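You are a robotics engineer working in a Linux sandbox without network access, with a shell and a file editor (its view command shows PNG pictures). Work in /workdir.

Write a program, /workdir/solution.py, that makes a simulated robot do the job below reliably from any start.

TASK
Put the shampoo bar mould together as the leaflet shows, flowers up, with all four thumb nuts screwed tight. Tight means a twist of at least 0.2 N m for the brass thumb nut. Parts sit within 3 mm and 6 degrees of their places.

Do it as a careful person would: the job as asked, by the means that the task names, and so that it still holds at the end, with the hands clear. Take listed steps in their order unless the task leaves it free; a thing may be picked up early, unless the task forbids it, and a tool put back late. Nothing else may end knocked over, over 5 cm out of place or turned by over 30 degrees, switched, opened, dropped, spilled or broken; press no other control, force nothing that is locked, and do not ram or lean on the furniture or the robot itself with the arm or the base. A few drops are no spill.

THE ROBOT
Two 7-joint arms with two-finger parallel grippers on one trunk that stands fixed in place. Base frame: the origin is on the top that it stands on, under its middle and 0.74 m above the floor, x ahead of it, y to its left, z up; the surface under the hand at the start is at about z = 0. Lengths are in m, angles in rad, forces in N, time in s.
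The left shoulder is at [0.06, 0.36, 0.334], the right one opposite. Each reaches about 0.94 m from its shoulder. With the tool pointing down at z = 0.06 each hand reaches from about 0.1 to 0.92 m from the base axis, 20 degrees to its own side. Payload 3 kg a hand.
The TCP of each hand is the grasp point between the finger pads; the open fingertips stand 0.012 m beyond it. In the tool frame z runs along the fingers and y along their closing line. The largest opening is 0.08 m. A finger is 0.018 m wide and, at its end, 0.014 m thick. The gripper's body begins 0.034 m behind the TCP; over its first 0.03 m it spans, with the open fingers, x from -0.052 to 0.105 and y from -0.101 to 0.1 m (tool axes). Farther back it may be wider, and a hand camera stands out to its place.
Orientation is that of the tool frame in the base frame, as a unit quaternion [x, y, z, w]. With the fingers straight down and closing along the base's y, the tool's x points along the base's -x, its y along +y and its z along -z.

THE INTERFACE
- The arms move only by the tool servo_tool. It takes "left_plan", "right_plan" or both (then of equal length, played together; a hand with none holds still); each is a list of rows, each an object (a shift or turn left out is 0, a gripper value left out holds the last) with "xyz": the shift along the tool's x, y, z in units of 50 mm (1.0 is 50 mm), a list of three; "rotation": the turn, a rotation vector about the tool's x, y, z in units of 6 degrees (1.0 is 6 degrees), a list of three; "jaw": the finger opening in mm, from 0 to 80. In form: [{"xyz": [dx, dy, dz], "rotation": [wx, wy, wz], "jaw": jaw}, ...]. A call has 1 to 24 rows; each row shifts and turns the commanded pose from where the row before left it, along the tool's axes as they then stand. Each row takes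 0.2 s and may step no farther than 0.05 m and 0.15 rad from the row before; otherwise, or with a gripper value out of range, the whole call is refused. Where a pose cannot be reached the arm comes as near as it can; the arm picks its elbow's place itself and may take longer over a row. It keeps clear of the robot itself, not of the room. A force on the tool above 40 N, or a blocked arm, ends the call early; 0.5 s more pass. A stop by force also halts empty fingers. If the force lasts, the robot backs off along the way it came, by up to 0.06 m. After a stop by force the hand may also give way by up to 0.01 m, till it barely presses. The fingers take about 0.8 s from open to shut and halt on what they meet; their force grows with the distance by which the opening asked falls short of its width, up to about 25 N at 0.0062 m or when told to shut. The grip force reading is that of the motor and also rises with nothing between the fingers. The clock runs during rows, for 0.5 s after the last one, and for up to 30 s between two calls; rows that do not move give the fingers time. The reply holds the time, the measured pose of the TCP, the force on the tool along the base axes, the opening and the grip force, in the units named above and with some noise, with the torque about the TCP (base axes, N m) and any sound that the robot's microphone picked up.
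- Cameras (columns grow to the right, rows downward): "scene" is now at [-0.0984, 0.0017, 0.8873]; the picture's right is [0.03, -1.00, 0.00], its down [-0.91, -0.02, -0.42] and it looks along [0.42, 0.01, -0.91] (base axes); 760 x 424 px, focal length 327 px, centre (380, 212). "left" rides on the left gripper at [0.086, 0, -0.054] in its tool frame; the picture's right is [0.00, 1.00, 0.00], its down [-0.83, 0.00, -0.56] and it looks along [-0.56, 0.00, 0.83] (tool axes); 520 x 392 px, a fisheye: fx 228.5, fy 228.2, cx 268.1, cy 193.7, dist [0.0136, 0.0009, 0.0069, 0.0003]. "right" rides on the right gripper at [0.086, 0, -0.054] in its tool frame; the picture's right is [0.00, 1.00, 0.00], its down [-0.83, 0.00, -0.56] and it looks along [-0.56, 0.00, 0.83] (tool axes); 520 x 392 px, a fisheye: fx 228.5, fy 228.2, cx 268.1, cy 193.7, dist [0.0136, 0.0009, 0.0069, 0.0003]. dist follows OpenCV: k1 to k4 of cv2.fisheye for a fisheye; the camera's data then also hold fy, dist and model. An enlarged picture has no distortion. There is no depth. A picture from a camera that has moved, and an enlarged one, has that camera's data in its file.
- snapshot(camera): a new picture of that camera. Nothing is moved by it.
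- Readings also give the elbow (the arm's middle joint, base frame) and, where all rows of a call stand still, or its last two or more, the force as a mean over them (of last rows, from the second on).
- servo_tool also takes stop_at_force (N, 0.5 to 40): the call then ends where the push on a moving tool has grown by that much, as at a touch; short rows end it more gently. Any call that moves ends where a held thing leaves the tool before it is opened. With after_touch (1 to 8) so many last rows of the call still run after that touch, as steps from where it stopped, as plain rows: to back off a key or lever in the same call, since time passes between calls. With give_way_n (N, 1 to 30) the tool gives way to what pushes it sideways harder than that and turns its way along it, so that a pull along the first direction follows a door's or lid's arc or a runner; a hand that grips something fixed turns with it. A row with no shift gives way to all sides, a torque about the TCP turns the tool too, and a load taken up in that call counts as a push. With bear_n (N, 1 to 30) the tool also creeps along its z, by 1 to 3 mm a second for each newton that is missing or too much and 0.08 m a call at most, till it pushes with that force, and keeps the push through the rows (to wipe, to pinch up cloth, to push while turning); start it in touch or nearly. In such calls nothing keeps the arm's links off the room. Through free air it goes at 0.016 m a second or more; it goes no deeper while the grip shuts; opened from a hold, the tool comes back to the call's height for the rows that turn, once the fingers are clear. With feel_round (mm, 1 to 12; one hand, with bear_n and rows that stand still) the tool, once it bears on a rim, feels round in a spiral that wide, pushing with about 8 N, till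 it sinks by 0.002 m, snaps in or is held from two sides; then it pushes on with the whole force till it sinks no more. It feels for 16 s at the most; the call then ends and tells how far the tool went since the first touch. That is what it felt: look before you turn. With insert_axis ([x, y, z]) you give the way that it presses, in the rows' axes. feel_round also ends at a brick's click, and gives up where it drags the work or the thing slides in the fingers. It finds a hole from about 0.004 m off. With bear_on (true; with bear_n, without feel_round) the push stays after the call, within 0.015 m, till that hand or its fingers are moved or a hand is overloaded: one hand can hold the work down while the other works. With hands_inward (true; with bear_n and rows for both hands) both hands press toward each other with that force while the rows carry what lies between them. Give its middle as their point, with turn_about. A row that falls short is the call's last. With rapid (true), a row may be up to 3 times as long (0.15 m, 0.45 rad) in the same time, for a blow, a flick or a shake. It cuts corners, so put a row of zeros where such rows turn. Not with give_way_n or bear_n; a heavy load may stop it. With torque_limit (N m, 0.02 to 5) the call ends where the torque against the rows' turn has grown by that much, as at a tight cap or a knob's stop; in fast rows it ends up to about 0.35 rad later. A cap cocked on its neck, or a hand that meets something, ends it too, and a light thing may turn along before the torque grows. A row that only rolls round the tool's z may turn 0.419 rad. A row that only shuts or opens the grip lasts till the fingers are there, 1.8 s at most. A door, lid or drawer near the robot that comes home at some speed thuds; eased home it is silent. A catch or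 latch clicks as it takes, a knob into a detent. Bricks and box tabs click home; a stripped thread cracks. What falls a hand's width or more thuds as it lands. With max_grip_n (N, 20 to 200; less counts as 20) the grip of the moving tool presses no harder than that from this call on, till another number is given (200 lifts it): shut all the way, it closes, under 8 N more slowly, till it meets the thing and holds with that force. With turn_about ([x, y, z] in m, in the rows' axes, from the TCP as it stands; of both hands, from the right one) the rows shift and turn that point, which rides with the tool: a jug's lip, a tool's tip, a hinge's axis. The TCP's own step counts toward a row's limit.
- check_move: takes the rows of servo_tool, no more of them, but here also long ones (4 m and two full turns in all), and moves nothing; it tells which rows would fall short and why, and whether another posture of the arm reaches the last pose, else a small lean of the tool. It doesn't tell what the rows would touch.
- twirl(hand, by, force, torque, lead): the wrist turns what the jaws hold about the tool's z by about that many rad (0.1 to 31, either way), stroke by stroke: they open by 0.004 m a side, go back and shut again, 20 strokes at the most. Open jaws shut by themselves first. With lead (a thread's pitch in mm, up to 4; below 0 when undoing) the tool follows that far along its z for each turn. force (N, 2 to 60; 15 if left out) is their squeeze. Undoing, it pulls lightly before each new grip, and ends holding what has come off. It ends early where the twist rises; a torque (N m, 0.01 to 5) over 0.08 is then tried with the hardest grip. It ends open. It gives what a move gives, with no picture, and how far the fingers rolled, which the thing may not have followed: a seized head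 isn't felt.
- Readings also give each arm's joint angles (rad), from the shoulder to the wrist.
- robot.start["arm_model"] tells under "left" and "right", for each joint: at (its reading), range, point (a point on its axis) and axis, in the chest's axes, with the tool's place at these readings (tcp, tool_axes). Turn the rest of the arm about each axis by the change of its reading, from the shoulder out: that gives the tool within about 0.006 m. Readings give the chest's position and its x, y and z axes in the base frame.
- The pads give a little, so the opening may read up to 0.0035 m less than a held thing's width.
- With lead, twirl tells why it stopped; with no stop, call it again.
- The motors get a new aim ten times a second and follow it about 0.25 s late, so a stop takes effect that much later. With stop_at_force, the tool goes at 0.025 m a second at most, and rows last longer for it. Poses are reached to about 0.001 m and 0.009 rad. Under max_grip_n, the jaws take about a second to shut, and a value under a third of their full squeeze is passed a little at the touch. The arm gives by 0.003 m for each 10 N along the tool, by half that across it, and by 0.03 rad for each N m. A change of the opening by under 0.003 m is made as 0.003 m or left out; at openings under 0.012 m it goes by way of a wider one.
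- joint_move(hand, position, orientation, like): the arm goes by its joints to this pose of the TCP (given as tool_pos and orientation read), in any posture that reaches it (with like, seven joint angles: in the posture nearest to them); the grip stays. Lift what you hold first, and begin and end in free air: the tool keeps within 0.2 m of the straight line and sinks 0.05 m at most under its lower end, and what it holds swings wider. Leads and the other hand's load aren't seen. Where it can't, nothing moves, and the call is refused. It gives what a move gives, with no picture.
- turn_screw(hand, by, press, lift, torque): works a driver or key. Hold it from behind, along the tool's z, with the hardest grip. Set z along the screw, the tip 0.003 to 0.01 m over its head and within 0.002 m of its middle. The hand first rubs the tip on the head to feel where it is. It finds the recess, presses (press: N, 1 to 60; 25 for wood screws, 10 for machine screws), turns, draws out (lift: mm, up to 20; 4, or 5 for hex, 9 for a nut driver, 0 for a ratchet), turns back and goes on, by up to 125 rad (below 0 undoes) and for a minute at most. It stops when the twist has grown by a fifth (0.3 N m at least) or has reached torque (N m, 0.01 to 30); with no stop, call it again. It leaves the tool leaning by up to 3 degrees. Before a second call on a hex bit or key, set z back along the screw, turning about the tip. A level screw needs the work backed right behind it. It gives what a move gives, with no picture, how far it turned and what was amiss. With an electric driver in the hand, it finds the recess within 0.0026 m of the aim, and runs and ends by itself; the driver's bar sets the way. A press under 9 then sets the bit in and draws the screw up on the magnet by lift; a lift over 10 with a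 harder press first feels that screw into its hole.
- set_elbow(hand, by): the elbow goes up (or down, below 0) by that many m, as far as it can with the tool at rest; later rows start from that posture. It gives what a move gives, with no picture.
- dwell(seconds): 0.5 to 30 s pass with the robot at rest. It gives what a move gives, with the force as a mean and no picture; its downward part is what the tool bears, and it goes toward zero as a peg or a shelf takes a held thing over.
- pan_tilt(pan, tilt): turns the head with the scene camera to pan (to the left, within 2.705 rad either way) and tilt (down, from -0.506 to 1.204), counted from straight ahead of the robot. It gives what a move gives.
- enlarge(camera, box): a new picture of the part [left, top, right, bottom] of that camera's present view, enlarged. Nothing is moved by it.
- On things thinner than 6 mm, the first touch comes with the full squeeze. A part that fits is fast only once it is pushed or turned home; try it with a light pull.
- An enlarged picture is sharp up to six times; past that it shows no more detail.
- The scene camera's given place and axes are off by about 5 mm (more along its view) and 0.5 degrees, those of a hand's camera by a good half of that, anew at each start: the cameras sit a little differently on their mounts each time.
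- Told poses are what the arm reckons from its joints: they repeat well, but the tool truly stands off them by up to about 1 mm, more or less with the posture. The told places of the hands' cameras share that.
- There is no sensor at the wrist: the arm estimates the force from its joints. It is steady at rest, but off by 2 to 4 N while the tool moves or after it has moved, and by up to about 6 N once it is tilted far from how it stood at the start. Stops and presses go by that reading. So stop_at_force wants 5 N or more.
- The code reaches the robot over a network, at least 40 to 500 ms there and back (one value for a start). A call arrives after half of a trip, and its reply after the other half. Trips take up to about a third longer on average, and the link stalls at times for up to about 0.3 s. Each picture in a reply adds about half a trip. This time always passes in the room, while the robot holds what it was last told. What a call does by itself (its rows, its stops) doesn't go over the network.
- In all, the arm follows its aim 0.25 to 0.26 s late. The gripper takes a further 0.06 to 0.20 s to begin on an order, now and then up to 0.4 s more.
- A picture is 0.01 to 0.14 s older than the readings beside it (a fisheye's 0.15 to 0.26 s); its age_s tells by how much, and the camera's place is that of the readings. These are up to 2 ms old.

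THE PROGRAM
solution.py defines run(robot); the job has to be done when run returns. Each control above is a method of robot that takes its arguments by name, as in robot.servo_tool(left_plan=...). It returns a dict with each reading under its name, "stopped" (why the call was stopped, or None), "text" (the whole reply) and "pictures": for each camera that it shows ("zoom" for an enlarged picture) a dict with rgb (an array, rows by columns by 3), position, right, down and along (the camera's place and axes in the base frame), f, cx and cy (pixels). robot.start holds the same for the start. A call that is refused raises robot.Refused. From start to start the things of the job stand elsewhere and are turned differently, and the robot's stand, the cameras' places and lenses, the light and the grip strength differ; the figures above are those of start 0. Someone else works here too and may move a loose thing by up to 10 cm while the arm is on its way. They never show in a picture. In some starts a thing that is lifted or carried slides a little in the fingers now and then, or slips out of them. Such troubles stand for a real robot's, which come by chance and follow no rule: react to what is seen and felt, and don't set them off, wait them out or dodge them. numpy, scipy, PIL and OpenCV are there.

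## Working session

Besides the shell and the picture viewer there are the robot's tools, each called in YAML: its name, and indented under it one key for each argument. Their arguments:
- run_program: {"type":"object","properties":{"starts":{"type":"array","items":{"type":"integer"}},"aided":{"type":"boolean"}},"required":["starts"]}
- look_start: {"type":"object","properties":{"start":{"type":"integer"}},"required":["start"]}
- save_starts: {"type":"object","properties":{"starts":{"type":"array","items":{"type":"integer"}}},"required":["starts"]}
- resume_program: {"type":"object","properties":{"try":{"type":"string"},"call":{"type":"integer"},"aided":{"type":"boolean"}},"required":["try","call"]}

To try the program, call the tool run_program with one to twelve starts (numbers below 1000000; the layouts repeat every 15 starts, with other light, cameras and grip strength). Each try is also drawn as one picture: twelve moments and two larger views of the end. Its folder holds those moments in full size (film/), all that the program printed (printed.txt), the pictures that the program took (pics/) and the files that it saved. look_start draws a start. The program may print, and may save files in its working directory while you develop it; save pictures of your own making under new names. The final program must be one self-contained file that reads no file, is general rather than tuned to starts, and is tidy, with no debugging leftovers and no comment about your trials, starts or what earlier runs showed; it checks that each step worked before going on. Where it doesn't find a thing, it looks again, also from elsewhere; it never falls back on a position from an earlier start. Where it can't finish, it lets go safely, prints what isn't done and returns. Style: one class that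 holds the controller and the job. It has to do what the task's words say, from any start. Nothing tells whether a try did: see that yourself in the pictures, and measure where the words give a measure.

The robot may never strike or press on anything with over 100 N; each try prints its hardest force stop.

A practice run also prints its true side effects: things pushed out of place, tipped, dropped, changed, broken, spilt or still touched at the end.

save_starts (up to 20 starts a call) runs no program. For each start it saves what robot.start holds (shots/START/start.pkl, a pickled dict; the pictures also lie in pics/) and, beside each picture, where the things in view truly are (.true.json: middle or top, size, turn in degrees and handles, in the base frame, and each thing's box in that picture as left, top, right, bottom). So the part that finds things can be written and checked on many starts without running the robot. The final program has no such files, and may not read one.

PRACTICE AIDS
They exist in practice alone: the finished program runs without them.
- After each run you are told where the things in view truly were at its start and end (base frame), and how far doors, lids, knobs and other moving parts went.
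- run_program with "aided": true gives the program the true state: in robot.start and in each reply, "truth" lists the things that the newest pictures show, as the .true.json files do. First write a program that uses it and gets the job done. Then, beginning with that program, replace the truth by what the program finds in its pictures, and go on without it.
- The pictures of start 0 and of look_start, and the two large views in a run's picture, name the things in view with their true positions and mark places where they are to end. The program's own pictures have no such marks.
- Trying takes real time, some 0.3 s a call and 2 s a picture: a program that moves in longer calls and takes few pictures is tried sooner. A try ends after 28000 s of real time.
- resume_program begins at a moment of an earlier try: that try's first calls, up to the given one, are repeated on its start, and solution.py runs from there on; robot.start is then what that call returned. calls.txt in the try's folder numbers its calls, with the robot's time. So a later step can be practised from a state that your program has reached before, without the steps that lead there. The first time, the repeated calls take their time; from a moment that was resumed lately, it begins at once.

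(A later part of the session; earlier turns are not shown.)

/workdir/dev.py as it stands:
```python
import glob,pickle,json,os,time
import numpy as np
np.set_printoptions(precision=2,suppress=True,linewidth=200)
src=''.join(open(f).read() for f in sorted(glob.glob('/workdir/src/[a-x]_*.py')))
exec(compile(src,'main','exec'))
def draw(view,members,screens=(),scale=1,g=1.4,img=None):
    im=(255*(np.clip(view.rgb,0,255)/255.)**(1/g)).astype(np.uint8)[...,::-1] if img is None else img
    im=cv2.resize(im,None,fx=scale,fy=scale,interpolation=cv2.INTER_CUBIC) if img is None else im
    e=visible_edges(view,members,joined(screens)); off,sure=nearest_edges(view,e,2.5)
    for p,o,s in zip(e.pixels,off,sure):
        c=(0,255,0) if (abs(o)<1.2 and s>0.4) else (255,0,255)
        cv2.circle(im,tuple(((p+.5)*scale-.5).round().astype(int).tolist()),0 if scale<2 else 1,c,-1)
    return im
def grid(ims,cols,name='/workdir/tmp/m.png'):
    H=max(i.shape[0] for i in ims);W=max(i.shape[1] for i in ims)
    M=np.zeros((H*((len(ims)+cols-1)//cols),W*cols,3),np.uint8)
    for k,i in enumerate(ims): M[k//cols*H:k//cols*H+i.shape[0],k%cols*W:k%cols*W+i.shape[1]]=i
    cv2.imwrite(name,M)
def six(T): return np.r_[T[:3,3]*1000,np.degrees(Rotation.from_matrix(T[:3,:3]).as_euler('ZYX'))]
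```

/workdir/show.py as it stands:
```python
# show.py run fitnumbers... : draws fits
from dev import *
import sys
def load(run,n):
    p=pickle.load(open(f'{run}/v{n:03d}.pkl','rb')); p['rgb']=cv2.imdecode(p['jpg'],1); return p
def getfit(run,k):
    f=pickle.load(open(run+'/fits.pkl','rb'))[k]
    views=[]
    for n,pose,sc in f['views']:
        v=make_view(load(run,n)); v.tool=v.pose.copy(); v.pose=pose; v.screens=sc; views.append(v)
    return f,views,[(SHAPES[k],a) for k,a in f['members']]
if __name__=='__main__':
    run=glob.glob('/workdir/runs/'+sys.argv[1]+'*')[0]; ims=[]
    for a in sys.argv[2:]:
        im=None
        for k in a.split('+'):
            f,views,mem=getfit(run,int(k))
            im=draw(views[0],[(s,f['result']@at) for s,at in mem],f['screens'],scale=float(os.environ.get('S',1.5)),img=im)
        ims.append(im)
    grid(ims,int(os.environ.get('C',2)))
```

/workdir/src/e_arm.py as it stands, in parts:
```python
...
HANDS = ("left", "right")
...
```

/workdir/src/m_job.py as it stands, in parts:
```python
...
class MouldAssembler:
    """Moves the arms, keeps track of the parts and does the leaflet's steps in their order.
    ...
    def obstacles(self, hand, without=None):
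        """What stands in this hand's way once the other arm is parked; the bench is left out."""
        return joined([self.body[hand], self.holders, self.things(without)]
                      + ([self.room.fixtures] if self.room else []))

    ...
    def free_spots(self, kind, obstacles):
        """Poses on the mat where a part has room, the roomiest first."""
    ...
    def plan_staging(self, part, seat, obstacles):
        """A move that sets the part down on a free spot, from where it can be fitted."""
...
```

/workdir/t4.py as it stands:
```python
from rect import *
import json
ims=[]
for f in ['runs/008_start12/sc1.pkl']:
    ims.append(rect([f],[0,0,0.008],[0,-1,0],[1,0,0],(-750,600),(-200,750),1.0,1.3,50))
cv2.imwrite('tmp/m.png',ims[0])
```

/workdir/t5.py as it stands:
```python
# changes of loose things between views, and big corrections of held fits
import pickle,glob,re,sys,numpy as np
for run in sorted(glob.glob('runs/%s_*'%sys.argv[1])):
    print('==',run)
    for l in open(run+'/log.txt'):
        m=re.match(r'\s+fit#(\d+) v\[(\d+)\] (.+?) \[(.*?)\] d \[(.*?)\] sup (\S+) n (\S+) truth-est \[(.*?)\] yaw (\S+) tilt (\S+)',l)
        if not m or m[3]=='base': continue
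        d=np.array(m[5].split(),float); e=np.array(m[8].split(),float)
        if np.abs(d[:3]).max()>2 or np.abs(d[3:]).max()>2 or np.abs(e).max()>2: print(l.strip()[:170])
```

```bash
cd /workdir; cat src/b_shapes.py; cat src/e_arm.py
```

```text
# ---------------------------------------------------------------- the kit, in mm
# A part's frame lies in the middle of its underside, x along its length and z up.
# An edge sample is a row of point, direction, the normals of its two faces, the ways across
# these faces, and the radius of a round side whose outline it stands for.

SPACING = 2.0
MAT = 8.2
BOARD = 19.5
ROD_TOP = 90.0
RODS = [(x, y) for x in (-100.1, 100.1) for y in (-76.2, 76.2)]
FLOWERS = (-54.0, 0.0, 54.0)
PINS = [(x, y) for x in (-54.0, 54.0) for y in (-27.0, 27.0)]


def samples(points, along, normals, ways, radius=0.0):
    columns = [np.asarray(points) * MM, along, *normals, *(np.asarray(way) * MM for way in ways)]
    rows = np.hstack([np.broadcast_to(column, (len(points), 3)) for column in columns])
    return np.hstack([rows, np.full((len(rows), 1), radius * MM)])


def line(start, end, normals, ways, radius=0.0):
    start, end = np.array(start, float), np.array(end, float)
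    length = np.linalg.norm(end - start)
    count = int(length / SPACING) if length > 2.5 else 0
    points = start + np.outer((np.arange(count) + 0.5) / max(count, 1), end - start)
    return samples(points, unit(end - start), normals, ways, radius)


def rim(centre, radius, side, width, depth, face=1):
    """The rim of a disc (side 1) or a hole (side -1) on the top (face 1) or underside (face -1)."""
    angles = np.linspace(0, 2 * np.pi, max(16, int(2 * np.pi * radius / SPACING)), endpoint=False)
    out = np.stack([np.cos(angles), np.sin(angles), 0 * angles], 1)
    return samples(np.array(centre) + radius * out, np.cross(UP, out), (face * UP, side * out),
                   (-side * width * out, -face * depth * UP))


def post(x, y, radius, low, high):
    none = (np.zeros(3), np.zeros(3))
    return np.vstack([line((x, y, low), (x, y, high), none, none, side * radius)
                      for side in (-1, 1)])


def prism(outline, thickness):
    """The edges of a board whose face has this outline of (x, z), running anticlockwise."""
    outline = np.insert(np.array(outline, float), 1, 0.0, axis=1)
    ahead, behind = np.roll(outline, -1, 0) - outline, np.roll(outline, 1, 0) - outline
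    outward = unit(np.cross([0, 1, 0], ahead))
    half = np.array([0, thickness / 2, 0])
    edges = []
    for index, corner in enumerate(outline):
        for side in (-1, 1):
            edges.append(line(corner + side * half, corner + ahead[index] + side * half,
                              (side * unit(half), outward[index]),
                              (-min(12, np.ptp(outline[:, 2])) * outward[index], -2 * side * half)))
        telling = thickness < 6 and abs(corner[0]) == outline[:, 0].max()
        edges += [line(corner - half, corner + half, (outward[index], outward[index - 1]),
                       (ahead[index], behind[index]))] * (4 if telling else 1)
    return np.vstack(edges)


def shape(size, edges, limits):
    size = np.array(size) * MM
    return Record(size=size, middle=size * UP / 2, edges=np.vstack(edges), boxes=blocks(limits))


def panel(length, thickness, height, upper=(), lower=(), ears=(0, 0), bevel=1.5):
    """A wall or divider with notches (middle, width, depth) and ears (length, height)."""
    def notched(notches, level, way):
        points = []
        for middle, width, depth in sorted(notches, reverse=way < 0):
            first, last = middle - way * width / 2, middle + way * width / 2
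            points += [(first - way * bevel, level), (first, level + way * bevel),
                       (first, level + way * depth), (last, level + way * depth),
                       (last, level + way * bevel), (last + way * bevel, level)]
        return points

    end, body, shoulder = length / 2, length / 2 - ears[0], height - ears[1]
    side = [(body, 0), (body, shoulder), (end, shoulder)] if ears[0] else [(end, 0)]
    outline = (notched(lower, 0, 1) + side + [(end, height)] + notched(upper, height, -1)
               + [(-end, height)] + [(-x, z) for x, z in side[::-1]])
    cuts = sorted({-end, -body, body, end} | {middle + way * width / 2 for way in (-1, 1)
                                              for middle, width, _ in (*upper, *lower)})
    limits = []
    for first, last in zip(cuts, cuts[1:]):
        cut = [sum(depth for middle, width, depth in notches
                   if abs(first + last - 2 * middle) < width) for notches in (lower, upper)]
        low = shoulder if abs(first + last) > 2 * body else cut[0]
        limits.append((first, last, -thickness / 2, thickness / 2, low, height - cut[1]))
    return shape((length, thickness, height), [prism(outline, thickness)], limits)


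def slab(length, width, height):
    outline = [(-length / 2, 0), (length / 2, 0), (length / 2, height), (-length / 2, height)]
    return prism(outline, width), (-length / 2, length / 2, -width / 2, width / 2, 0, height)


def drilled(length, width, height, hole_at, radius):
    edges, limits = slab(length, width, height)
    holes = [rim((x, 0, z), radius, -1, 6, 50, face) for x in (-hole_at, hole_at)
             for z, face in ((0, -1), (height, 1))]
    return shape((length, width, height), [edges] + holes, [limits])


def mould_base():
    edges, limits = slab(236, 190, BOARD)
    rods = [post(x, y, 3, BOARD + 6, ROD_TOP - 3) for x, y in RODS]
    posts = [(x - 2, x + 2, y - 2, y + 2, BOARD, top)
             for places, top in ((RODS, ROD_TOP), (PINS, BOARD + 10)) for x, y in places]
    return shape((236, 190, BOARD), [edges] + rods, [limits] + posts)


def disc(radius, low, high):
    """Box limits that fill a round body."""
    return [(-x * radius, x * radius, -y * radius, y * radius, low, high)
            for x, y in ((0.94, 0.36), (0.71, 0.71), (0.36, 0.94))]


def thumb_nut(low, high, collar=()):
    """A nut seen from above, whose head lies between these heights."""
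    rims = [rim((0, 0, high), 11.25, 1, 8, 50), rim((0, 0, 14), 3.3, -1, 8, 50), *collar]
    return shape((26, 26, 14), rims, disc(11.25, low, high) + disc(6.5, 0, 14))


def whole_nut():
    """A nut as it looks from any side."""
    ends = [rim((0, 0, z), radius, side, 3, 50, face) for z, radius, side, face in
            ((14, 11.7, 1, 1), (14, 3.3, -1, 1), (4, 11.7, 1, -1), (0, 6.5, 1, -1), (0, 3.3, -1, -1))]
    return shape((24, 24, 14), ends + [post(0, 0, 12, 4, 14), post(0, 0, 6.5, 0, 4)],
                 disc(12, 4, 14) + disc(6.5, 0, 4) + [(-12, 12, -1, 1, 4, 14)])


def rolled(form, roll, pitch=0):
    """A shape turned over by some degrees, with the pose that its upright frame has in the new one."""
    turn = frame(roll=roll * DEG, pitch=pitch * DEG)
    size = np.abs(apply(turn, form.size))
    upright = shifted(turn, size * UP / 2 - apply(turn, form.middle))
    vectors = form.edges[:, :18].reshape(-1, 6, 3) @ turn[:3, :3].T
    vectors[:, 0] += upright[:3, 3]
    return Record(size=size, middle=size * UP / 2, boxes=placed(form.boxes, upright), upright=upright,
                  edges=np.column_stack([vectors.reshape(-1, 18), form.edges[:, 18]]))


SHAPES = {
    "base": mould_base(),
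    "flower plate": drilled(156, 48, 9.6, 54, 3.5),
    "short wall": panel(152, 12, 51, upper=[(-58.2, 13.2, 23.3), (0, 5, 16), (58.2, 13.2, 23.3)]),
    "long wall": panel(220, 12, 46.3, upper=[(-27, 5, 15.6), (27, 5, 15.6)],
                       lower=[(-85.15, 13.2, 23.3), (85.15, 13.2, 23.3)]),
    "long divider": panel(182, 4, 45.8, upper=[(-27, 5, 18.5), (27, 5, 18.5)], ears=(12.7, 15.1)),
    "short divider": panel(128, 4, 35, lower=[(0, 5, 17.5)], ears=(12.8, 14.4)),
    "clamp bar": drilled(176, 20, 12, 76.2, 3.75),
    "thumb nut": thumb_nut(4, 14),
    "leaflet": panel(423.5, 1, 300),
    "mat": panel(320, 800, MAT),
}
ON_THEIR_SIDES = {"fallen " + kind: rolled(SHAPES[kind], 90)
                  for kind in ("short wall", "long wall", "long divider", "short divider", "clamp bar")}
ON_EDGE = {"upended flower plate": rolled(SHAPES["flower plate"], 90),
           "upended thumb nut": rolled(whole_nut(), 0, 90)}
UPSIDE_DOWN = {"fallen flower plate": rolled(SHAPES["flower plate"], 180),
               "fallen thumb nut": changed(thumb_nut(0, 10.5, [rim((0, 0, 14), 6.5, 1, 3, 50)]),
                                           upright=rolled(SHAPES["thumb nut"], 180).upright)}
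SHAPES.update(ON_THEIR_SIDES | ON_EDGE | UPSIDE_DOWN)
DOUBLES = [("flower plate", "fallen flower plate"), ("thumb nut", "fallen thumb nut", "upended thumb nut")]


def proper(kind):
    return kind.removeprefix("fallen ").removeprefix("upended ")


def fallen(kind):
    return kind != proper(kind)


def doubles(kind):
    """The ways of lying that look like this one from afar. A part on its side may lie either way round."""
    others = [name for family in DOUBLES if kind in family for name in family if name != kind]
    return [kind] if kind in ON_THEIR_SIDES else others


def turned(kind, pose):
    """The poses at this place that a part's outline on the bench doesn't tell apart."""
    turns = 8 if kind == "upended thumb nut" else 2 if kind in ON_THEIR_SIDES else 1
    return [pose @ frame(yaw=2 * np.pi * turn / turns) for turn in range(turns)]


def boxes_of(part):
    return placed(SHAPES[part.kind].boxes, part.pose)


def holder_boxes(divider):
    """The low holders that a divider stands in at first."""
    places = np.array([-0.275, 0.275]) * SHAPES[divider.kind].size[0] / MM
    return placed(blocks([(x - 8, x + 8, -9, 9, 0, 10) for x in places]), divider.pose)


def on_mat(pose):
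    """The pose laid level on the mat."""
    return frame([*pose[:2, 3], MAT * MM], heading(pose))


def grounded(form, pose):
    """The pose raised or lowered until the shape's lowest corner is at height 0."""
    return shifted(pose, -corners(placed(form.boxes, pose))[..., 2].min() * UP)


def stands(kind, lying):
    """How a part may be set down at a spot: level, or leaning so that it settles flat by itself.

    A flat part may lean as it lay before. One on edge leans toward its underside.
    """
    form = SHAPES[kind]
    if kind in ON_EDGE:
        turn = np.r_[0, 0, 0, turn_between(form.upright, np.eye(4))]
        return [grounded(form, nudged(np.eye(4), share * turn, np.eye(3), form.middle))
                for share in ((1, 0.8, 0.6) if "nut" in kind else (0.27,))]
    tipped = form.size[2] < form.size[1] and tilt_of(lying) > TIPPED
    return [np.eye(4)] + [grounded(form, inverse(on_mat(lying)) @ lying)] * int(tipped)


def at_rest(kind, pose):
    """A part as it comes to lie once it is let go at this pose on the mat."""
    if kind in ON_EDGE:
        kind, pose = proper(kind), pose @ SHAPES[kind].upright
    return Record(kind=kind, pose=on_mat(pose))


def make_seat(kind, x, y, level, yaw, entry, drop, proud=2.0):
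    """A part's place on the base, with three heights over it: where the part first meets its
    guides, from where it may be left to slide down them, and where it may come to rest."""
    return Record(kind=kind, pose=frame(np.array([x, y, BOARD + level]) * MM, yaw * DEG),
                  entry=entry * MM, drop=drop * MM, proud=proud * MM)


SEATS = [
    *(make_seat("flower plate", 0, y, 0, 0, 10, 6.5, 3) for y in (-27, 27)),
    *(make_seat("short wall", x, 0, -5, 90, 15, 1.5) for x in (-85.15, 85.15)),
    *(make_seat("long wall", 0, y, 0, 0, 46, 6) for y in (-58.2, 58.2)),
    make_seat("long divider", 0, 0, 0, 0, 46, 4),
    *(make_seat("short divider", x, 0, 10.7, 90, 35.5, 5.5) for x in (-27, 27)),
    *(make_seat("clamp bar", x, 0, 46.8, 90, 24, 10) for x in (-100.1, 100.1)),
    *(make_seat("thumb nut", x, y, 59.0, 0, 11.5, 5.8, 7) for x, y in RODS),
]


# ---------------------------------------------------------------- the arms

HANDS = ("left", "right")
DOWNWARD = np.diag([-1.0, 1.0, -1.0, 1.0])
FINGERTIP = 12 * MM
WIDE_OPEN = 80 * MM
REST = np.array([0.9, -0.2, -0.88, 1.5, 0, 1.85, 0])
JOINT_MARGIN = np.array([0.1, 0.1, 1.8, 0.02, 1.6, 0.1, 0.15])
HEAD_POST = blocks([(-27, 27, -27, 27, 0, 450), (-48, 48, -48, 48, 0, 20)])
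PEDESTAL = blocks([(-150, 70, -92, 92, 0, 25), (-110, 55, -58, 58, 25, 145),
                   (-48, 48, -48, 48, 145, 300)])
PALM = blocks([(-20, 20, -92, 92, -110, -34), (-19, 19, -102, 102, -115, -42),
               (-53, -30, -17, 17, -86, -47), (76, 113, -17, 17, -85, -47),
               (30, 90, -8, 8, -100, -68), (-25, 25, -92, 92, -155, -115),
               (-42, 42, -42, 42, -280, -95)])


def other(hand):
    return HANDS[1 - HANDS.index(hand)]


@functools.cache
def fingers(opening):
    """The two fingers in the tool frame."""
    inner = opening / 2 / MM
    return blocks([(-wide, wide, side * inner, side * (inner + thick), low, high)
                   for wide, thick, low, high in ((9, 14, -4, 12), (10, 19, -12, -4),
                                                  (10.5, 27, -34, -12)) for side in (-1, 1)])


def hand_boxes(opening):
    """The fingers, and the gripper's body with a margin round it."""
    return joined([fingers(opening), placed(PALM, np.eye(4), 4 * MM)])


def jaw_row(opening):
    return {"jaw": float(min(opening, WIDE_OPEN) / MM)}


def still_rows(count):
    return [{"xyz": [0, 0, 0]} for _ in range(count)]


def roll_rows(count, angle):
    return [{"rotation": [0, 0, angle / (6 * DEG)]} for _ in range(count)]


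def pose_of(axes, position):
    pose = frame(position)
    pose[:3, :3] = Rotation.from_matrix(np.array(axes).T).as_matrix()
    return pose


def camera_pose(picture):
    return pose_of([picture["right"], picture["down"], picture["along"]], picture["position"])


def make_arm(start, hand):
    """An arm's joints and its camera's told mount, from what the robot says at the start."""
    model, chest = start["arm_model"][hand], pose_of(start["chest axes"], start["chest position"])
    tool = chest @ pose_of(model["tool_axes"], model["tcp"])
    points, limits = apply(chest, model["point"]), np.array(model["range"]).T
    side, lens = np.sign(points[1, 1]), make_lens(start["pictures"][hand])
    told = shifted(tool, np.array(start[hand + "_tool_pos"]) - tool[:3, 3])
    return Record(side=side, zero=np.array(model["at"]), points=points, tool=tool,
                  axes=unit(np.array(model["axis"]) @ chest[:3, :3].T),
                  low=limits[0] + JOINT_MARGIN, high=limits[1] - JOINT_MARGIN,
                  pedestal=placed(PEDESTAL, frame(points[1] * [1, 1, 0])),
                  aim=told, lens=lens, camera=inverse(told) @ lens.pose, mount=np.eye(4))


def forward(arm, angles):
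    """The tool's pose and each joint's point and axis at these joint angles."""
    turns = Rotation.from_rotvec(arm.axes * (angles - arm.zero)[:, None]).as_matrix()
    turn, shift, points, axes = np.eye(3), np.zeros(3), [], []
    for point, axis, step in zip(arm.points, arm.axes, turns):
        points.append(turn @ point + shift)
        axes.append(turn @ axis)
        turn = turn @ step
        shift = points[-1] - turn @ point
    pose = np.eye(4)
    pose[:3, :3], pose[:3, 3] = turn, shift
    return pose @ arm.tool, np.array(points), np.array(axes)


def posture(arm, tool, sideways=False):
    """Joint angles that reach the pose with the elbow up, or None. Sideways, the forearm may twist far."""
    wrist = apply(tool, [0, 0, -0.2]) - arm.points[1]
    bearing = np.arctan2(wrist[1], wrist[0])
    middle = (arm.low[6] + arm.high[6]) / 2
    roll = middle + wrap(arm.side * (heading(tool @ DOWNWARD) - bearing) - middle)
    angles = np.array([-arm.side * bearing, 0.3, 0, 2.2, 0, 0.65, roll])
    for _ in range(16):
        pose, points, axes = forward(arm, angles)
        miss = np.r_[tool[:3, 3] - pose[:3, 3], 0.3 * turn_between(pose, tool)]
        if np.linalg.norm(miss) < 2e-4:
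            within = np.maximum(arm.low - angles, angles - arm.high) < sideways * np.eye(7)[4]
            return angles if angles[3] > 0.7 and within.all() else None
        rates = np.vstack([np.cross(axes, pose[:3, 3] - points).T, 0.3 * axes.T])
        step = rates.T @ np.linalg.solve(rates @ rates.T + 1e-4 * np.eye(6), miss)
        angles = angles + step * min(1, 0.5 / np.abs(step).max())
    return None


def limbs(arm, angles):
    """Boxes for the shoulder, the upper arm, the elbow, the forearm and the wrist."""
    _, points, axes = forward(arm, angles)
    boxes = []
    for first, last, hinge, reach, wide in ((1, 3, 1, 0, 0.115), (1, 3, 1, 1, 0.05),
                                            (3, 5, 3, 0, 0.11), (3, 5, 5, 1, 0.05),
                                            (5, 6, 5, 1, 0.045)):
        span = points[last] - points[first]
        thin = unit(np.cross(span, axes[hinge]))
        sides = np.column_stack([unit(span), np.cross(thin, unit(span)), thin])
        boxes.append(np.r_[points[first] + reach * span / 2,
                           reach * np.linalg.norm(span) / 2 + 0.045, wide, 0.045, sides.ravel()])
    return np.array(boxes)


def upper_bend(arm, angles):
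    """A roomy box for the bend in the upper arm, which stands out backward as the hand comes near."""
    _, points, axes = forward(arm, angles)
    return placed(blocks([(-72, 72) * 3]), frame(points[1] + 0.25 * axes[2] * np.sign(axes[2, 2])))


def keep_out(arm):
    """The round space at an arm's foot that the robot doesn't let the other hand into."""
    return joined(placed(blocks([(-104, 104, -28, 28, 0, 200)]), frame(arm.points[1] * [1, 1, 0], turn * DEG))
                  for turn in range(0, 180, 30))


def parked_boxes(arm, margin):
    """An arm at rest, with a margin round its limbs. Its shoulder is turned out of the way."""
    return joined([arm.pedestal, placed(limbs(arm, REST), np.eye(4), margin)])


@functools.cache
def grips(kind):
    """Ways to hold a part from above, the plainest first. A grip's pose is the tool's in the part.

    A narrow part turns into line with fingers that come rolled; a wide one stays slanted in them.
    """
    length, width, height = SHAPES[kind].size / MM
    levels = [1.3, 2.5] if height < 6 else [2.5, 5.0, 7.5] if height < 30 else [height - 18, height - 12, height - 8]
    rolls = (0, -6, 6, -9, 9) if width < 6 else (0,) if width < 15 else (0, -9, 9) if width < 30 else (0, -20, 20)
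    if "nut" in kind:
        offsets, turns = (0,), range(0, 360, 180 if kind in ON_EDGE else 15)
        pitches = [0] + [side * pitch for pitch in range(15, 70, 10) for side in (-1, 1)]
    else:
        spans = (0, 14, 27, 42, length / 2 - 24, length / 2 - 8, length / 2)
        offsets = sorted({side * span for span in spans for side in (-1, 1)})
        turns, pitches = (0, 180), (0, -12, 12, -24, 24)
    found = []
    for offset, level, turn, pitch, roll in itertools.product(offsets, levels, turns, pitches, rolls):
        tip = np.array([offset, 0, level + 9 * abs(np.sin(pitch * DEG))]) * MM
        slant = roll * DEG * (width >= 30)
        pose = (frame(tip, turn * DEG, pitch * DEG, slant) @ DOWNWARD
                @ frame([0, 0, width / 2 * MM * abs(np.sin(slant)) - FINGERTIP]))
        found.append(Record(pose=pose, roll=roll * DEG - slant, offset=offset * MM, plain=not (pitch or roll),
                            cost=abs(offset) / 20 + 1.5 * levels.index(level) + abs(pitch) / 6 + abs(roll) / 4))
    return sorted(found, key=lambda grip: grip.cost)
```

```bash
cd /workdir; cat tmp/xlib.py; cat tmp/t5.py; cat tmp/t4.py; grep -v "fit#\|sightings" runs/028_start167/printed.txt | tail -60 | cut -c1-220
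```

```text
def topple(job, kind, lift, roll, home=False):
    part = next(p for p in job.loose if p.kind == kind)
    plan = job.plan_staging(part, None, {h: job.obstacles(h, part) for h in HANDS})
    assert job.take(plan)
    tool = shifted(plan.pick.tool if home else plan.put.tool, lift * UP)
    if not home: job.travel(plan.hand, plan.put.hover)
    job.reach(plan.hand, nudged(tool, np.r_[0, 0, 0, roll * DEG, 0, 0], tool[:3, :3], tool[:3, 3]), rest=1)
    job.servo(plan.hand, [jaw_row(0.06)])
    job.held = None
    job.reach(plan.hand, shifted(tool, 0.06 * UP))
    log("TOPPLED", kind); print("toppled", kind, "call", COUNT.calls)
    pickle.dump({k: getattr(job, k) for k in STATE}, open("state%03d.pkl" % COUNT.calls, "wb"))

def flip(job, seat):
    part = next(p for p in job.loose if p.kind == seat.kind)
    part.kind = "fallen " + seat.kind
    keep = SHAPES[part.kind]
    SHAPES[part.kind] = changed(SHAPES[seat.kind], upright=keep.upright)
    job.lies_otherwise = lambda *a: False
    plan = job.plan_fitting(part, seat, {h: job.obstacles(h, part) for h in HANDS})
    try:
        assert job.take(plan)
        job.hand_over(plan)
    finally:
        SHAPES[part.kind] = keep
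        del job.lies_otherwise
    job.held.kind = part.kind
    job.stage(job.plan_staging(job.held, None, {h: job.obstacles(h) for h in HANDS}))
    job.loose.pop()
    log("FLIPPED", seat.kind); print("flipped", seat.kind, "call", COUNT.calls)
    pickle.dump({k: getattr(job, k) for k in STATE}, open("state%03d.pkl" % COUNT.calls, "wb"))
import warnings; warnings.filterwarnings("ignore")
from show import *
st=pickle.load(open('shots/0/start.pkl','rb'))
def trial(s,state,fitted,part,keep=False):
    job=MouldAssembler(Record(start=st)); vars(job).update(pickle.load(open(f'runs/026_start{s}/state{state}.pkl','rb')))
    job.mistaken=[]; job.refused=[]; job.held=None; job.fitted=fitted
    job.loose=[p for p in job.loose if keep and proper(p.kind)!=proper(part.kind)]+[part]; T=time.time()
    try:
        plan,fits=job.choose(SEATS[fitted]); print(s,part.kind,plan.hand,fits,'cost %.1f'%plan.cost,'pick',six(plan.pick.tool@DOWNWARD).round(),'put',six(plan.put.tool@DOWNWARD).round(),'goal',six(plan.goal).round(),'drop',plan.put.height,'%.1fs'%(time.time()-T))
    except RuntimeError as e: print(s,part.kind,six(part.pose).round(),e,'%.1fs'%(time.time()-T))
trial(172,'047',1,Record(kind='upended flower plate',pose=frame([.373,.067,.028],17*DEG)),True)
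for a in (-129,-38,51,142,0,90,180,-90):
    trial(177,'457',14,Record(kind='upended thumb nut',pose=frame([.058,-.159,0],a*DEG)))
trial(177,'457',14,Record(kind='upended thumb nut',pose=frame([.24,.307,.0082],0.3)))
trial(173,'524',14,Record(kind='thumb nut',pose=frame([0.199,-0.378,0.002],0,-15*DEG)))
trial(173,'524',14,Record(kind='thumb nut',pose=frame([0.199,-0.378,0.004],0,-27*DEG)))
trial(166,'517',14,Record(kind='thumb nut',pose=frame([0.097,-0.019,0.0])))
from show import *
import collections
run='/workdir/runs/026_start173'
st=pickle.load(open('shots/0/start.pkl','rb'))
job=MouldAssembler(Record(start=st))
vars(job).update(pickle.load(open(run+'/state561.pkl','rb')))
part=job.loose[0]; print(six(part.pose))
for variant in (part.pose, frame([0.199,-0.378,0.002],0,-15*DEG), frame([0.199,-0.378,0.0])):
  part.pose=variant
  for hand in HANDS:
    arm=job.arms[hand]; obs=job.obstacles(hand,part); near=joined([obs,arm.pedestal]); why=collections.Counter(); best={}
    for g in grips('thumb nut'):
        pinch = apply(part.pose, g.pose[:3, 3]); gripping = part.pose @ g.pose
        tool = nudged(gripping, np.r_[0, 0, 0, g.roll, 0, 0], gripping[:3, :3], pinch)
        boxes=joined([placed(fingers(0.031), tool), placed(PALM, tool, 1.5 * MM)])
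        if gap(boxes,job.room.bench,0.002)<=0.5*MM: w='bench'
        elif gap(boxes,near,0.008)<0.7*MM: w='hand'
        elif posture(arm,tool) is None: w='posture'
        elif job.overhead(hand,shifted(tool,-HOVER*tool[:3,2])) is None: w='overhead'
        elif posture(arm,shifted(tool,-HOVER*tool[:3,2])) is None: w='hoverposture'
        elif job.pick_up(hand,part,g,obs) is None: w='limbs'
        else: w='ok'
        why[w]+=1; best.setdefault(w,six(tool@DOWNWARD).round().tolist())
    print(hand,dict(why),{k:v for k,v in best.items() if k in('ok','limbs','overhead')})
  try: plan,fits=job.choose(SEATS[14]); print(plan.hand,fits,plan.cost)
  except RuntimeError as e: print(e)
Traceback (most recent call last):
  File "solution.py", line 2098, in run
    work()
    ~~~~^^
  File "solution.py", line 2165, in work
    flip(job, SEATS[job.fitted])
    ~~~~^^^^^^^^^^^^^^^^^^^^^^^^
  File "solution.py", line 2151, in flip
    job.stage(job.plan_staging(job.held, None, {h: job.obstacles(h) for h in HANDS}))
    ~~~~~~~~~^^^^^^^^^^^^^^^^^^^^^^^^^^^^^^^^^^^^^^^^^^^^^^^^^^^^^^^^^^^^^^^^^^^^^^^^
  File "solution.py", line 1671, in stage
    hand, kind = plan.hand, self.held.kind
                 ^^^^^^^^^
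AttributeError: 'NoneType' object has no attribute 'hand'

fitted 0 calls 19 views 3 time 73.0
```

```bash
cd /workdir; ls runs/028_start167 runs/028_start167/pics; cat runs/028_start167/calls.txt | cut -c1-200 | tail -25; cat src/y_log.py; cat tmp/nutlog.py
```

```text
runs/028_start167:
calls.txt
film
film.png
fits.pkl
log.txt
pics
printed.txt
solution.py
v001.pkl
v002.pkl
v003.pkl

runs/028_start167/pics:
035_zoom.json
035_zoom.png
039_right.json
039_right.png
041_right.json
041_right.png
050_right.json
050_right.png
23 37.5 s joint_move
24 37.7 s snapshot
25 37.9 s enlarge
26 38.2 s enlarge
27 38.5 s enlarge
28 38.8 s enlarge
29 42.6 s joint_move
30 44.3 s servo_tool
31 44.4 s snapshot
32 46.4 s servo_tool
33 46.6 s snapshot
34 48.6 s servo_tool
35 50.1 s servo_tool
36 51.6 s servo_tool
37 52.6 s servo_tool
38 54.0 s servo_tool
39 57.5 s joint_move
40 57.7 s snapshot
41 61.0 s joint_move
42 62.4 s servo_tool
43 65.5 s servo_tool
44 67.0 s servo_tool
45 68.3 s servo_tool
46 70.0 s servo_tool
47 73.0 s joint_move


# ================================================================ development only
import warnings; warnings.filterwarnings("ignore", "Gimbal")
import pickle, traceback, time as _time, sys, base64, zlib
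np.set_printoptions(precision=1, suppress=True, linewidth=220)
LOG = open("log.txt", "w")
def log(*a):
    print(*a, file=LOG, flush=True)
def six(T): return np.r_[T[:3, 3] * 1000, np.degrees(Rotation.from_matrix(T[:3, :3]).as_euler("ZYX"))]
NAMES = {"mould base": "base", "brass thumb nut": "thumb nut"}
COUNT = Record(calls=0, views=0, fits=[], truth=None)
CAP = 1e9
MAX_MISHAPS = 12
QUIET = {"fit_mount"}
_make_view, _fit = make_view, fit
def make_view(picture):
    view = _make_view(picture)
    view.number = COUNT.views = COUNT.views + 1
    pickle.dump({**{k: v for k, v in picture.items() if k != "rgb"}, "jpg": cv2.imencode(".png", np.asarray(picture["rgb"]))[1], "truth": COUNT.truth}, open("v%03d.pkl" % view.number, "wb"))
    return view
def kind_of(form): return next((k for k, v in SHAPES.items() if v.edges is form.edges), "?")
def truths(kind): return [x for x in COUNT.truth or () if NAMES.get(x["name"], x["name"]) == proper(kind)]
def versus(kind, pose):
    c, th = apply(pose, SHAPES[kind].middle + (0.0352 * UP if kind == "base" else 0)), truths(kind)
    if not th: return ""
    x = min(th, key=lambda x: np.linalg.norm(c - x["centre"]))
    return "truth-est %s yaw %.1f tilt %s" % ((x["centre"] - c) * 1000, wrap(x["yaw"] - heading(pose) / DEG, 180), x["tilt"])
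def fit(views, members, pose, doubt, screens=(), axes=np.eye(3), rough=True):
    r = _fit(views, members, pose, doubt, screens, axes, rough)
    callers = [sys._getframe(k).f_code.co_name for k in (1, 2, 3)]
    if set(callers) & QUIET: return r
    kind = kind_of(members[0][0])
    COUNT.fits.append(dict(views=[(v.number, v.pose, v.screens) for v in views], members=[(kind_of(f), a) for f, a in members], pose=pose, doubt=doubt, screens=list(screens), axes=axes, rough=rough, result=r.pose))
    d = np.r_[axes.T @ (r.pose[:3, 3] - pose[:3, 3]) * 1000, np.degrees(axes.T @ turn_between(pose, r.pose))]
    who = next((c for c in callers if c not in ("fit_resting", "<genexpr>", "<listcomp>", "near")), "")
    log("    fit#%d v%s %s %s %s d %s sup %.2f sure %.2f n %.0f" % (len(COUNT.fits) - 1, ",".join(str(v.number) for v in views), who, kind, six(r.pose), d, r.support, sureness(r), r.amount), versus(kind, r.pose))
    return r
class Quit(Exception): pass
STATE = "arms body head_error working held room base holders loose fitted refused mistaken stalls twisted".split()

class Logged(MouldAssembler):
    mishaps = 0
    def call(self, control, **a):
        if self.reading["time"] > CAP: raise Quit("time cap")
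        try:
            r = super().call(control, **a)
        except RuntimeError as e:
            COUNT.calls += 1
            log("  REFUSED", e, a if control == "joint_move" else ""); raise
        COUNT.calls += 1
        if r.get("truth") is not None and r.get("pictures"): COUNT.truth = r["truth"]
        h = a.get("hand") or next((h for h in HANDS if h + "_plan" in a), None)
        if h:
            extra = {k: v for k, v in a.items() if k not in ("hand", "position", "orientation", "like") and "plan" not in k}
            if "like" in a and np.abs(self.angles(h) - a["like"]).max() > 0.1: extra["unlike"] = (self.angles(h) - a["like"]).round(2).tolist()
            t = r["text"]
            log("  %d %.1fs %s %s %s w %.1f F %s T %s %s %s" % (COUNT.calls, r["time"], control[:5], h[0], six(self.tool(h) @ DOWNWARD), self.opening(h) * 1000, np.array(r[h + "_contact_force"]), np.round(r[h + "_wrist_torque"], 2).tolist(), extra or "", "STOP " + r["stopped"][:110] if r["stopped"] else ""))
            odd = [l for l in t.split("\n") if l and not l.startswith(("left_", "right_", "time", "chest", "head", "truth", "right joints", "left joints", "hardest", "stops so", "stopped in"))]
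            if odd: log("      |", " / ".join(odd)[:600])
        return r
    def take(self, plan):
        log("TAKE", plan.part.kind, six(plan.part.pose), plan.hand, "grip", six(plan.grip.pose @ DOWNWARD), *(("roll %.0f cost %.1f open %.0f/%.0f drop %.1f" % (plan.grip.roll / DEG, plan.cost, plan.pick.opening / MM, plan.put.opening / MM, plan.put.height / MM), "goal", six(plan.goal)) if hasattr(plan, "put") else ("to hand over",)))
        return super().take(plan)
    def lies_otherwise(self, view, part):
        r = super().lies_otherwise(view, part)
        if r: log("LIE", part.kind, six(part.pose), versus(part.kind, part.pose))
        return r
    def hand_over(self, plan):
        log("HANDOVER", self.held.kind, plan.hand)
        super().hand_over(plan)
        log("HANDED", self.held.kind, six(inverse(self.held.pose) @ DOWNWARD))
    def survey(self, sight, *a):
        super().survey(sight, *a)
        log("SURVEY missing", [k for k in KINDS if self.missing(k)])
        for p in self.loose: log("     ", p.kind, six(p.pose), versus(p.kind, p.pose))
    def measure_seated(self, hand, seat, doubt):
        pose = super().measure_seated(hand, seat, doubt)
        log("    proud %.1f" % (self.proud(seat, pose) / MM))
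        return pose
    def persist(self, step):
        name = getattr(step, "func", step).__name__
        kind = step.args[0].kind if hasattr(step, "args") else ""
        def logged():
            try:
                step()
            except RuntimeError as e:
                log("MISHAP", e, [(x["centre"], x["yaw"], x["tilt"]) for x in truths(kind)]); print("mishap at call", COUNT.calls, name, kind, ":", e)
                self.mishaps += 1
                if self.mishaps > MAX_MISHAPS: raise Quit("too many mishaps")
                raise
        t = _time.time()
        try:
            return super().persist(logged)
        finally:
            pickle.dump(COUNT.fits, open("fits.pkl", "wb"))
            pickle.dump({k: getattr(self, k) for k in STATE}, open("state%03d.pkl" % COUNT.calls, "wb"))
            log("DONE", name, kind, "fitted", self.fitted, "call", COUNT.calls, "t %.0f real %.0f s" % (self.reading["time"], _time.time() - t))
    def recover(self):
        try:
            super().recover()
        except RuntimeError as e:
            log("RECOVERY FAILED", e); print("recovery failed at call", COUNT.calls, e); raise
    def calibrate(self, hand):
        super().calibrate(hand)
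        log("MOUNT", hand, six(self.arms[hand].mount), six(self.base))

def revive(robot, blob, cls=None):
    job = (cls or Job).__new__(cls or Job)
    job.robot, job.reading = robot, robot.start
    job.stalls = job.twisted = 0
    job.mistaken = []
    vars(job).update(pickle.loads(zlib.decompress(base64.b64decode(blob))))
    if "left_tool_pos" not in job.reading: job.call("dwell", seconds=0.5)
    for h in HANDS: job.arms[h].aim = job.tool(h)
    return job

def main(robot):
    job = Job(robot)
    return job, job.work

def run(robot):
    job, work = main(robot)
    try:
        work()
    except Quit as e:
        print("QUIT", e)
    except Exception:
        print(traceback.format_exc()[-900:])
    print("fitted", job.fitted, "calls", COUNT.calls, "views", COUNT.views, "time", job.reading["time"])
    pickle.dump(COUNT.fits, open("fits.pkl", "wb"))
Job = Logged

def tell(job, tag, hand):
    c = job.tool(hand)[:3, 3]
    n = min(truths("thumb nut"), key=lambda x: np.linalg.norm(x["centre"] - c), default=None)
    b = min(truths("clamp bar"), key=lambda x: np.linalg.norm(x["centre"] - c), default=None)
    if n and b: log("##", "%s t %.0f nut %s %s %s bar %s %s base %s" % (tag, job.reading["time"], n["centre"], n["yaw"], n["foot_top_z"], b["tilt"], b["foot_top_z"], [x["yaw"] for x in truths("base")]))

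class NutLogged(Logged):
    def tighten(self, sweep, seat):
        self.tightening = True
        try: super().tighten(sweep, seat)
        finally: self.tightening = False
    def centre_on(self, sweep, seat, doubt):
        height = super().centre_on(sweep, seat, doubt)
        if getattr(self, "tightening", False): tell(self, "stalls %.2f twisted %.0f" % (self.stalls, self.twisted / DEG), sweep.hand)
        return height
Job = NutLogged
```

```bash
cd /workdir; cat runs/028_start167/log.txt | cut -c1-250 | tail -50; cat show.py | head -40
```

```text
TAKE fallen flower plate [377.8 -69.6   8.3   0.   -0.5  -0.1] right grip [14.   0.  14.5  0.   0.   0. ] to hand over
  1 42.6s joint r [391.6 -69.5 209.5   0.1  -0.5  -0. ] w 80.1 F [ 1.3 -1.9  1. ] T [0.29, 0.18, 0.17]  
  2 44.3s servo r [391.3 -69.5  83.    0.1  -0.5  -0. ] w 70.0 F [ 2.6 -1.1 -1. ] T [0.1, 0.35, 0.07]  
    fit#0 v1 measure_loose flower plate [377.9 -70.1   8.6   0.    0.1  -0. ] d [ 0.1 -0.5  0.3  0.1  0.5  0. ] sup 0.99 sure 0.99 n 199 truth-est [ 0.   0.1 -0.4] yaw -0.0 tilt 0
    fit#1 v1 measure_loose flower plate [ 377.9 -148.     8.1   -0.     0.     0.2] d [ 0.1 -0.3 -0.1  0.1  0.3 -0. ] sup 0.95 sure 0.94 n 250 truth-est [ 0.1 -0.   0.1] yaw 0.0 tilt 0
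  4 46.4s servo r [392.1 -69.8  47.8   0.1   0.    0. ] w 61.9 F [ 1.4 -0.4 -1.3] T [-0.01, 0.13, 0.0]  
    fit#2 v2 measure_loose flower plate [377.9 -70.3   9.    0.   -0.3   0. ] d [-0.1 -0.2  0.4  0.  -0.3  0. ] sup 0.99 sure 0.99 n 206 truth-est [ 0.1  0.3 -0.8] yaw -0.0 tilt 0
    fit#3 v2 measure_loose flower plate [377.9 -70.3   9.    0.   -0.3   0. ] d [-0.1 -0.2  0.4  0.  -0.3  0. ] sup 0.99 sure 0.99 n 206 truth-est [ 0.1  0.3 -0.8] yaw -0.0 tilt 0
  6 48.6s servo r [392.7 -69.8  24.2   0.1   0.    0. ] w 61.9 F [0.4 0.7 0.3] T [-0.12, 0.04, 0.18] {'stop_at_force': 8} 
  7 50.1s servo r [392.4 -70.1  23.7   0.   -0.3   0. ] w 47.9 F [0.1 0.2 1.3] T [0.08, -0.1, 0.12]  
  8 51.6s servo r [391.7 -70.7  38.7   0.   -0.3   0. ] w 47.9 F [ 0.5 -0.4  0.2] T [0.1, 0.07, 0.07] {'stop_at_force': 15} 
  9 52.6s servo r [391.4 -71.   83.7   0.   -0.2   0. ] w 47.9 F [-0.4 -1.8 -0.1] T [0.14, 0.08, 0.12]  
HANDOVER fallen flower plate right
  10 54.0s servo r [391.7 -70.5 210.2   0.   -0.2  -0.1] w 47.9 F [-1.2 -1.5 -0.1] T [0.12, -0.07, 0.0]  
  11 57.5s joint r [420.1  -0.1 320.1  -0.   45.   89.7] w 47.9 F [-1.2 -2.2  0. ] T [0.05, 0.0, 0.39]  
    fit#4 v3 measure_held flower plate [408.9  14.6 330.2   0.8  45.   90.2] d [ 1.  -0.6  0.3  0.1  0.4  0. ] sup 0.98 sure 0.98 n 183 truth-est [ 1.   0.2 -0.2] yaw 0.2 tilt 90
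    fit#5 v3 measure_held flower plate [408.9  14.6 330.3   0.8  45.   90.2] d [ 1.  -0.6  0.3  0.1  0.4  0. ] sup 0.98 sure 0.98 n 183 truth-est [ 1.   0.2 -0.2] yaw 0.2 tilt 90
    fit#6 v3 measure_held flower plate [408.9  14.6 330.2   0.8  45.   90.2] d [ 1.  -0.6  0.3  0.1  0.4  0. ] sup 0.98 sure 0.98 n 183 truth-est [ 1.   0.2 -0.2] yaw 0.2 tilt 90
  13 61.0s joint l [400.3 139.8 339.8  -0.1  45.1 -89.9] w 80.1 F [-1.7 -0.1 -0.1] T [0.04, -0.05, 0.2]  
  14 62.4s servo l [398.5  64.8 340.1   0.4  45.2 -90. ] w 61.9 F [-0.9 -0.2 -0.4] T [-0.11, 0.25, 0.21]  
  15 65.5s servo l [399.   18.9 340.5   0.5  45.1 -90.2] w 61.9 F [-0.8 -0.4  1.1] T [0.1, 0.06, 0.18] {'stop_at_force': 8} 
  16 67.0s servo l [399.1  19.  340.5   0.5  45.1 -90.2] w 47.9 F [-0.8 -0.4  1.4] T [0.09, 0.07, 0.18]  
  17 68.3s servo r [419.9   0.  320.   -0.4  45.   89.8] w 61.9 F [-0.7 -2.1  0.6] T [0.07, 0.06, 0.42]  
  18 70.0s servo r [ 419.7 -120.8  319.8   -0.4   45.    89.8] w 61.9 F [-0.1 -2.3 -0.7] T [0.04, 0.22, 0.52]  
  19 73.0s joint r [ 534.  -386.9  598.2    2.7    4.6    8.7] w 61.9 F [ 0.2 -0.8  0.4] T [0.1, 0.05, -0.03]  
HANDED flower plate [-14.    0.   14.5   0.    0.    0. ]
# show.py run fitnumbers... : draws fits
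from dev import *
import sys
def load(run,n):
    p=pickle.load(open(f'{run}/v{n:03d}.pkl','rb')); p['rgb']=cv2.imdecode(p['jpg'],1); return p
def getfit(run,k):
    f=pickle.load(open(run+'/fits.pkl','rb'))[k]
    views=[]
    for n,pose,sc in f['views']:
        v=make_view(load(run,n)); v.tool=v.pose.copy(); v.pose=pose; v.screens=sc; views.append(v)
    return f,views,[(SHAPES[k],a) for k,a in f['members']]
if __name__=='__main__':
    run=glob.glob('/workdir/runs/'+sys.argv[1]+'*')[0]; ims=[]
    for a in sys.argv[2:]:
        im=None
        for k in a.split('+'):
            f,views,mem=getfit(run,int(k))
            im=draw(views[0],[(s,f['result']@at) for s,at in mem],f['screens'],scale=float(os.environ.get('S',1.5)),img=im)
        ims.append(im)
    grid(ims,int(os.environ.get('C',2)))
```

View /workdir/runs/028_start167/film.png

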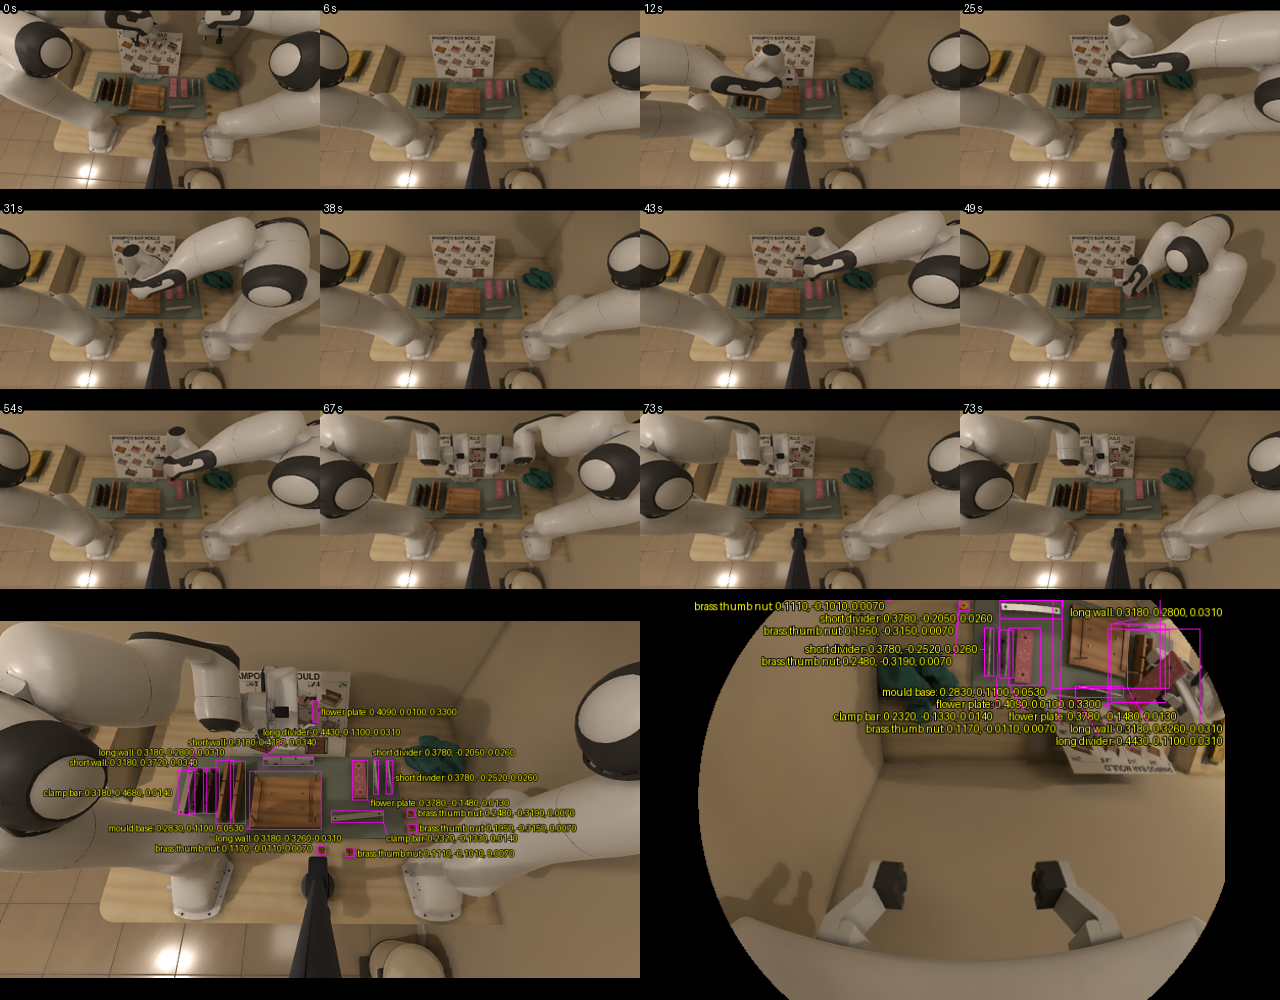

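```bash
cd /workdir; export PYTHONPATH=$PYTHONPATH:.:tmp OMP_NUM_THREADS=1; cat > tmp/t6.py <<'E'
import warnings; warnings.filterwarnings("ignore")
from show import *
st=pickle.load(open('shots/0/start.pkl','rb'))
import os
for f in sorted(glob.glob('runs/026_start1*')):
    s0=sorted(glob.glob(f+'/state*.pkl'))[0]
    job=MouldAssembler(Record(start=st)); vars(job).update(pickle.load(open(s0,'rb')))
    job.mistaken=[]; job.refused=[]
    out=[]
    for kind in ('flower plate','short wall','long wall','long divider','short divider','clamp bar','thumb nut'):
        part=next(p for p in job.loose if p.kind==kind)
        T=time.time(); sp=job.free_spots(kind,job.obstacles('left',part)); 
        plan=job.plan_staging(part,None,{h:job.obstacles(h,part) for h in HANDS})
        out.append('%s %d %s %.1fs'%(kind,len(sp),bool(plan),time.time()-T))
    print(f[-3:],' | '.join(out),flush=True)
E
python tmp/t6.py; cat dev.py | head -30
```

```text
165 flower plate 1 True 0.6s | short wall 3 True 0.7s | long wall 2 True 0.6s | long divider 3 True 1.5s | short divider 9 True 0.6s | clamp bar 5 True 0.7s | thumb nut 21 True 1.2s
166 flower plate 3 False 0.6s | short wall 3 True 1.0s | long wall 5 True 0.7s | long divider 3 True 0.7s | short divider 6 True 0.5s | clamp bar 7 True 0.7s | thumb nut 21 True 0.9s
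167 flower plate 0 False 0.5s | short wall 1 True 0.8s | long wall 2 True 0.7s | long divider 2 True 0.8s | short divider 6 True 0.7s | clamp bar 6 True 0.6s | thumb nut 11 True 1.0s
168 flower plate 0 False 0.5s | short wall 1 True 0.7s | long wall 0 False 0.6s | long divider 2 True 1.2s | short divider 8 True 0.6s | clamp bar 3 True 0.6s | thumb nut 17 True 1.0s
169 flower plate 0 False 0.5s | short wall 2 True 0.7s | long wall 2 True 0.6s | long divider 1 True 0.8s | short divider 6 True 0.7s | clamp bar 2 True 0.6s | thumb nut 17 True 2.3s
170 flower plate 3 True 0.5s | short wall 4 True 0.6s | long wall 5 True 0.6s | long divider 3 True 0.7s | short divider 10 True 0.6s | clamp bar 4 True 0.7s | thumb nut 19 True 1.0s
171 flower plate 0 False 0.5s | short wall 4 True 0.8s | long wall 4 True 0.6s | long divider 3 True 0.8s | short divider 10 True 0.7s | clamp bar 5 True 0.6s | thumb nut 23 True 1.0s
172 flower plate 1 True 0.5s | short wall 6 True 0.7s | long wall 4 True 0.6s | long divider 5 True 0.7s | short divider 15 True 0.6s | clamp bar 4 True 0.6s | thumb nut 27 True 0.6s
173 flower plate 0 False 0.5s | short wall 0 False 0.6s | long wall 0 False 0.5s | long divider 0 False 0.7s | short divider 1 False 0.6s | clamp bar 3 True 0.8s | thumb nut 11 True 1.6s
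175 flower plate 0 False 0.5s | short wall 0 False 0.6s | long wall 2 True 0.6s | long divider 0 False 0.7s | short divider 2 True 0.8s | clamp bar 3 True 1.3s | thumb nut 12 True 0.9s
177 flower plate 0 False 0.5s | short wall 0 False 0.7s | long wall 2 True 0.6s | long divider 0 False 1.0s | short divider 3 True 0.6s | clamp bar 2 True 0.6s | thumb nut 9 True 0.6s
178 flower plate 0 False 0.5s | short wall 0 False 0.7s | long wall 1 True 0.6s | long divider 0 False 0.8s | short divider 2 True 0.6s | clamp bar 3 True 1.2s | thumb nut 13 True 0.7s
import glob,pickle,json,os,time
import numpy as np
np.set_printoptions(precision=2,suppress=True,linewidth=200)
src=''.join(open(f).read() for f in sorted(glob.glob('/workdir/src/[a-x]_*.py')))
exec(compile(src,'main','exec'))
def draw(view,members,screens=(),scale=1,g=1.4,img=None):
    im=(255*(np.clip(view.rgb,0,255)/255.)**(1/g)).astype(np.uint8)[...,::-1] if img is None else img
    im=cv2.resize(im,None,fx=scale,fy=scale,interpolation=cv2.INTER_CUBIC) if img is None else im
    e=visible_edges(view,members,joined(screens)); off,sure=nearest_edges(view,e,2.5)
    for p,o,s in zip(e.pixels,off,sure):
        c=(0,255,0) if (abs(o)<1.2 and s>0.4) else (255,0,255)
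        cv2.circle(im,tuple(((p+.5)*scale-.5).round().astype(int).tolist()),0 if scale<2 else 1,c,-1)
    return im
def grid(ims,cols,name='/workdir/tmp/m.png'):
    H=max(i.shape[0] for i in ims);W=max(i.shape[1] for i in ims)
    M=np.zeros((H*((len(ims)+cols-1)//cols),W*cols,3),np.uint8)
    for k,i in enumerate(ims): M[k//cols*H:k//cols*H+i.shape[0],k%cols*W:k%cols*W+i.shape[1]]=i
    cv2.imwrite(name,M)
def six(T): return np.r_[T[:3,3]*1000,np.degrees(Rotation.from_matrix(T[:3,:3]).as_euler('ZYX'))]
```

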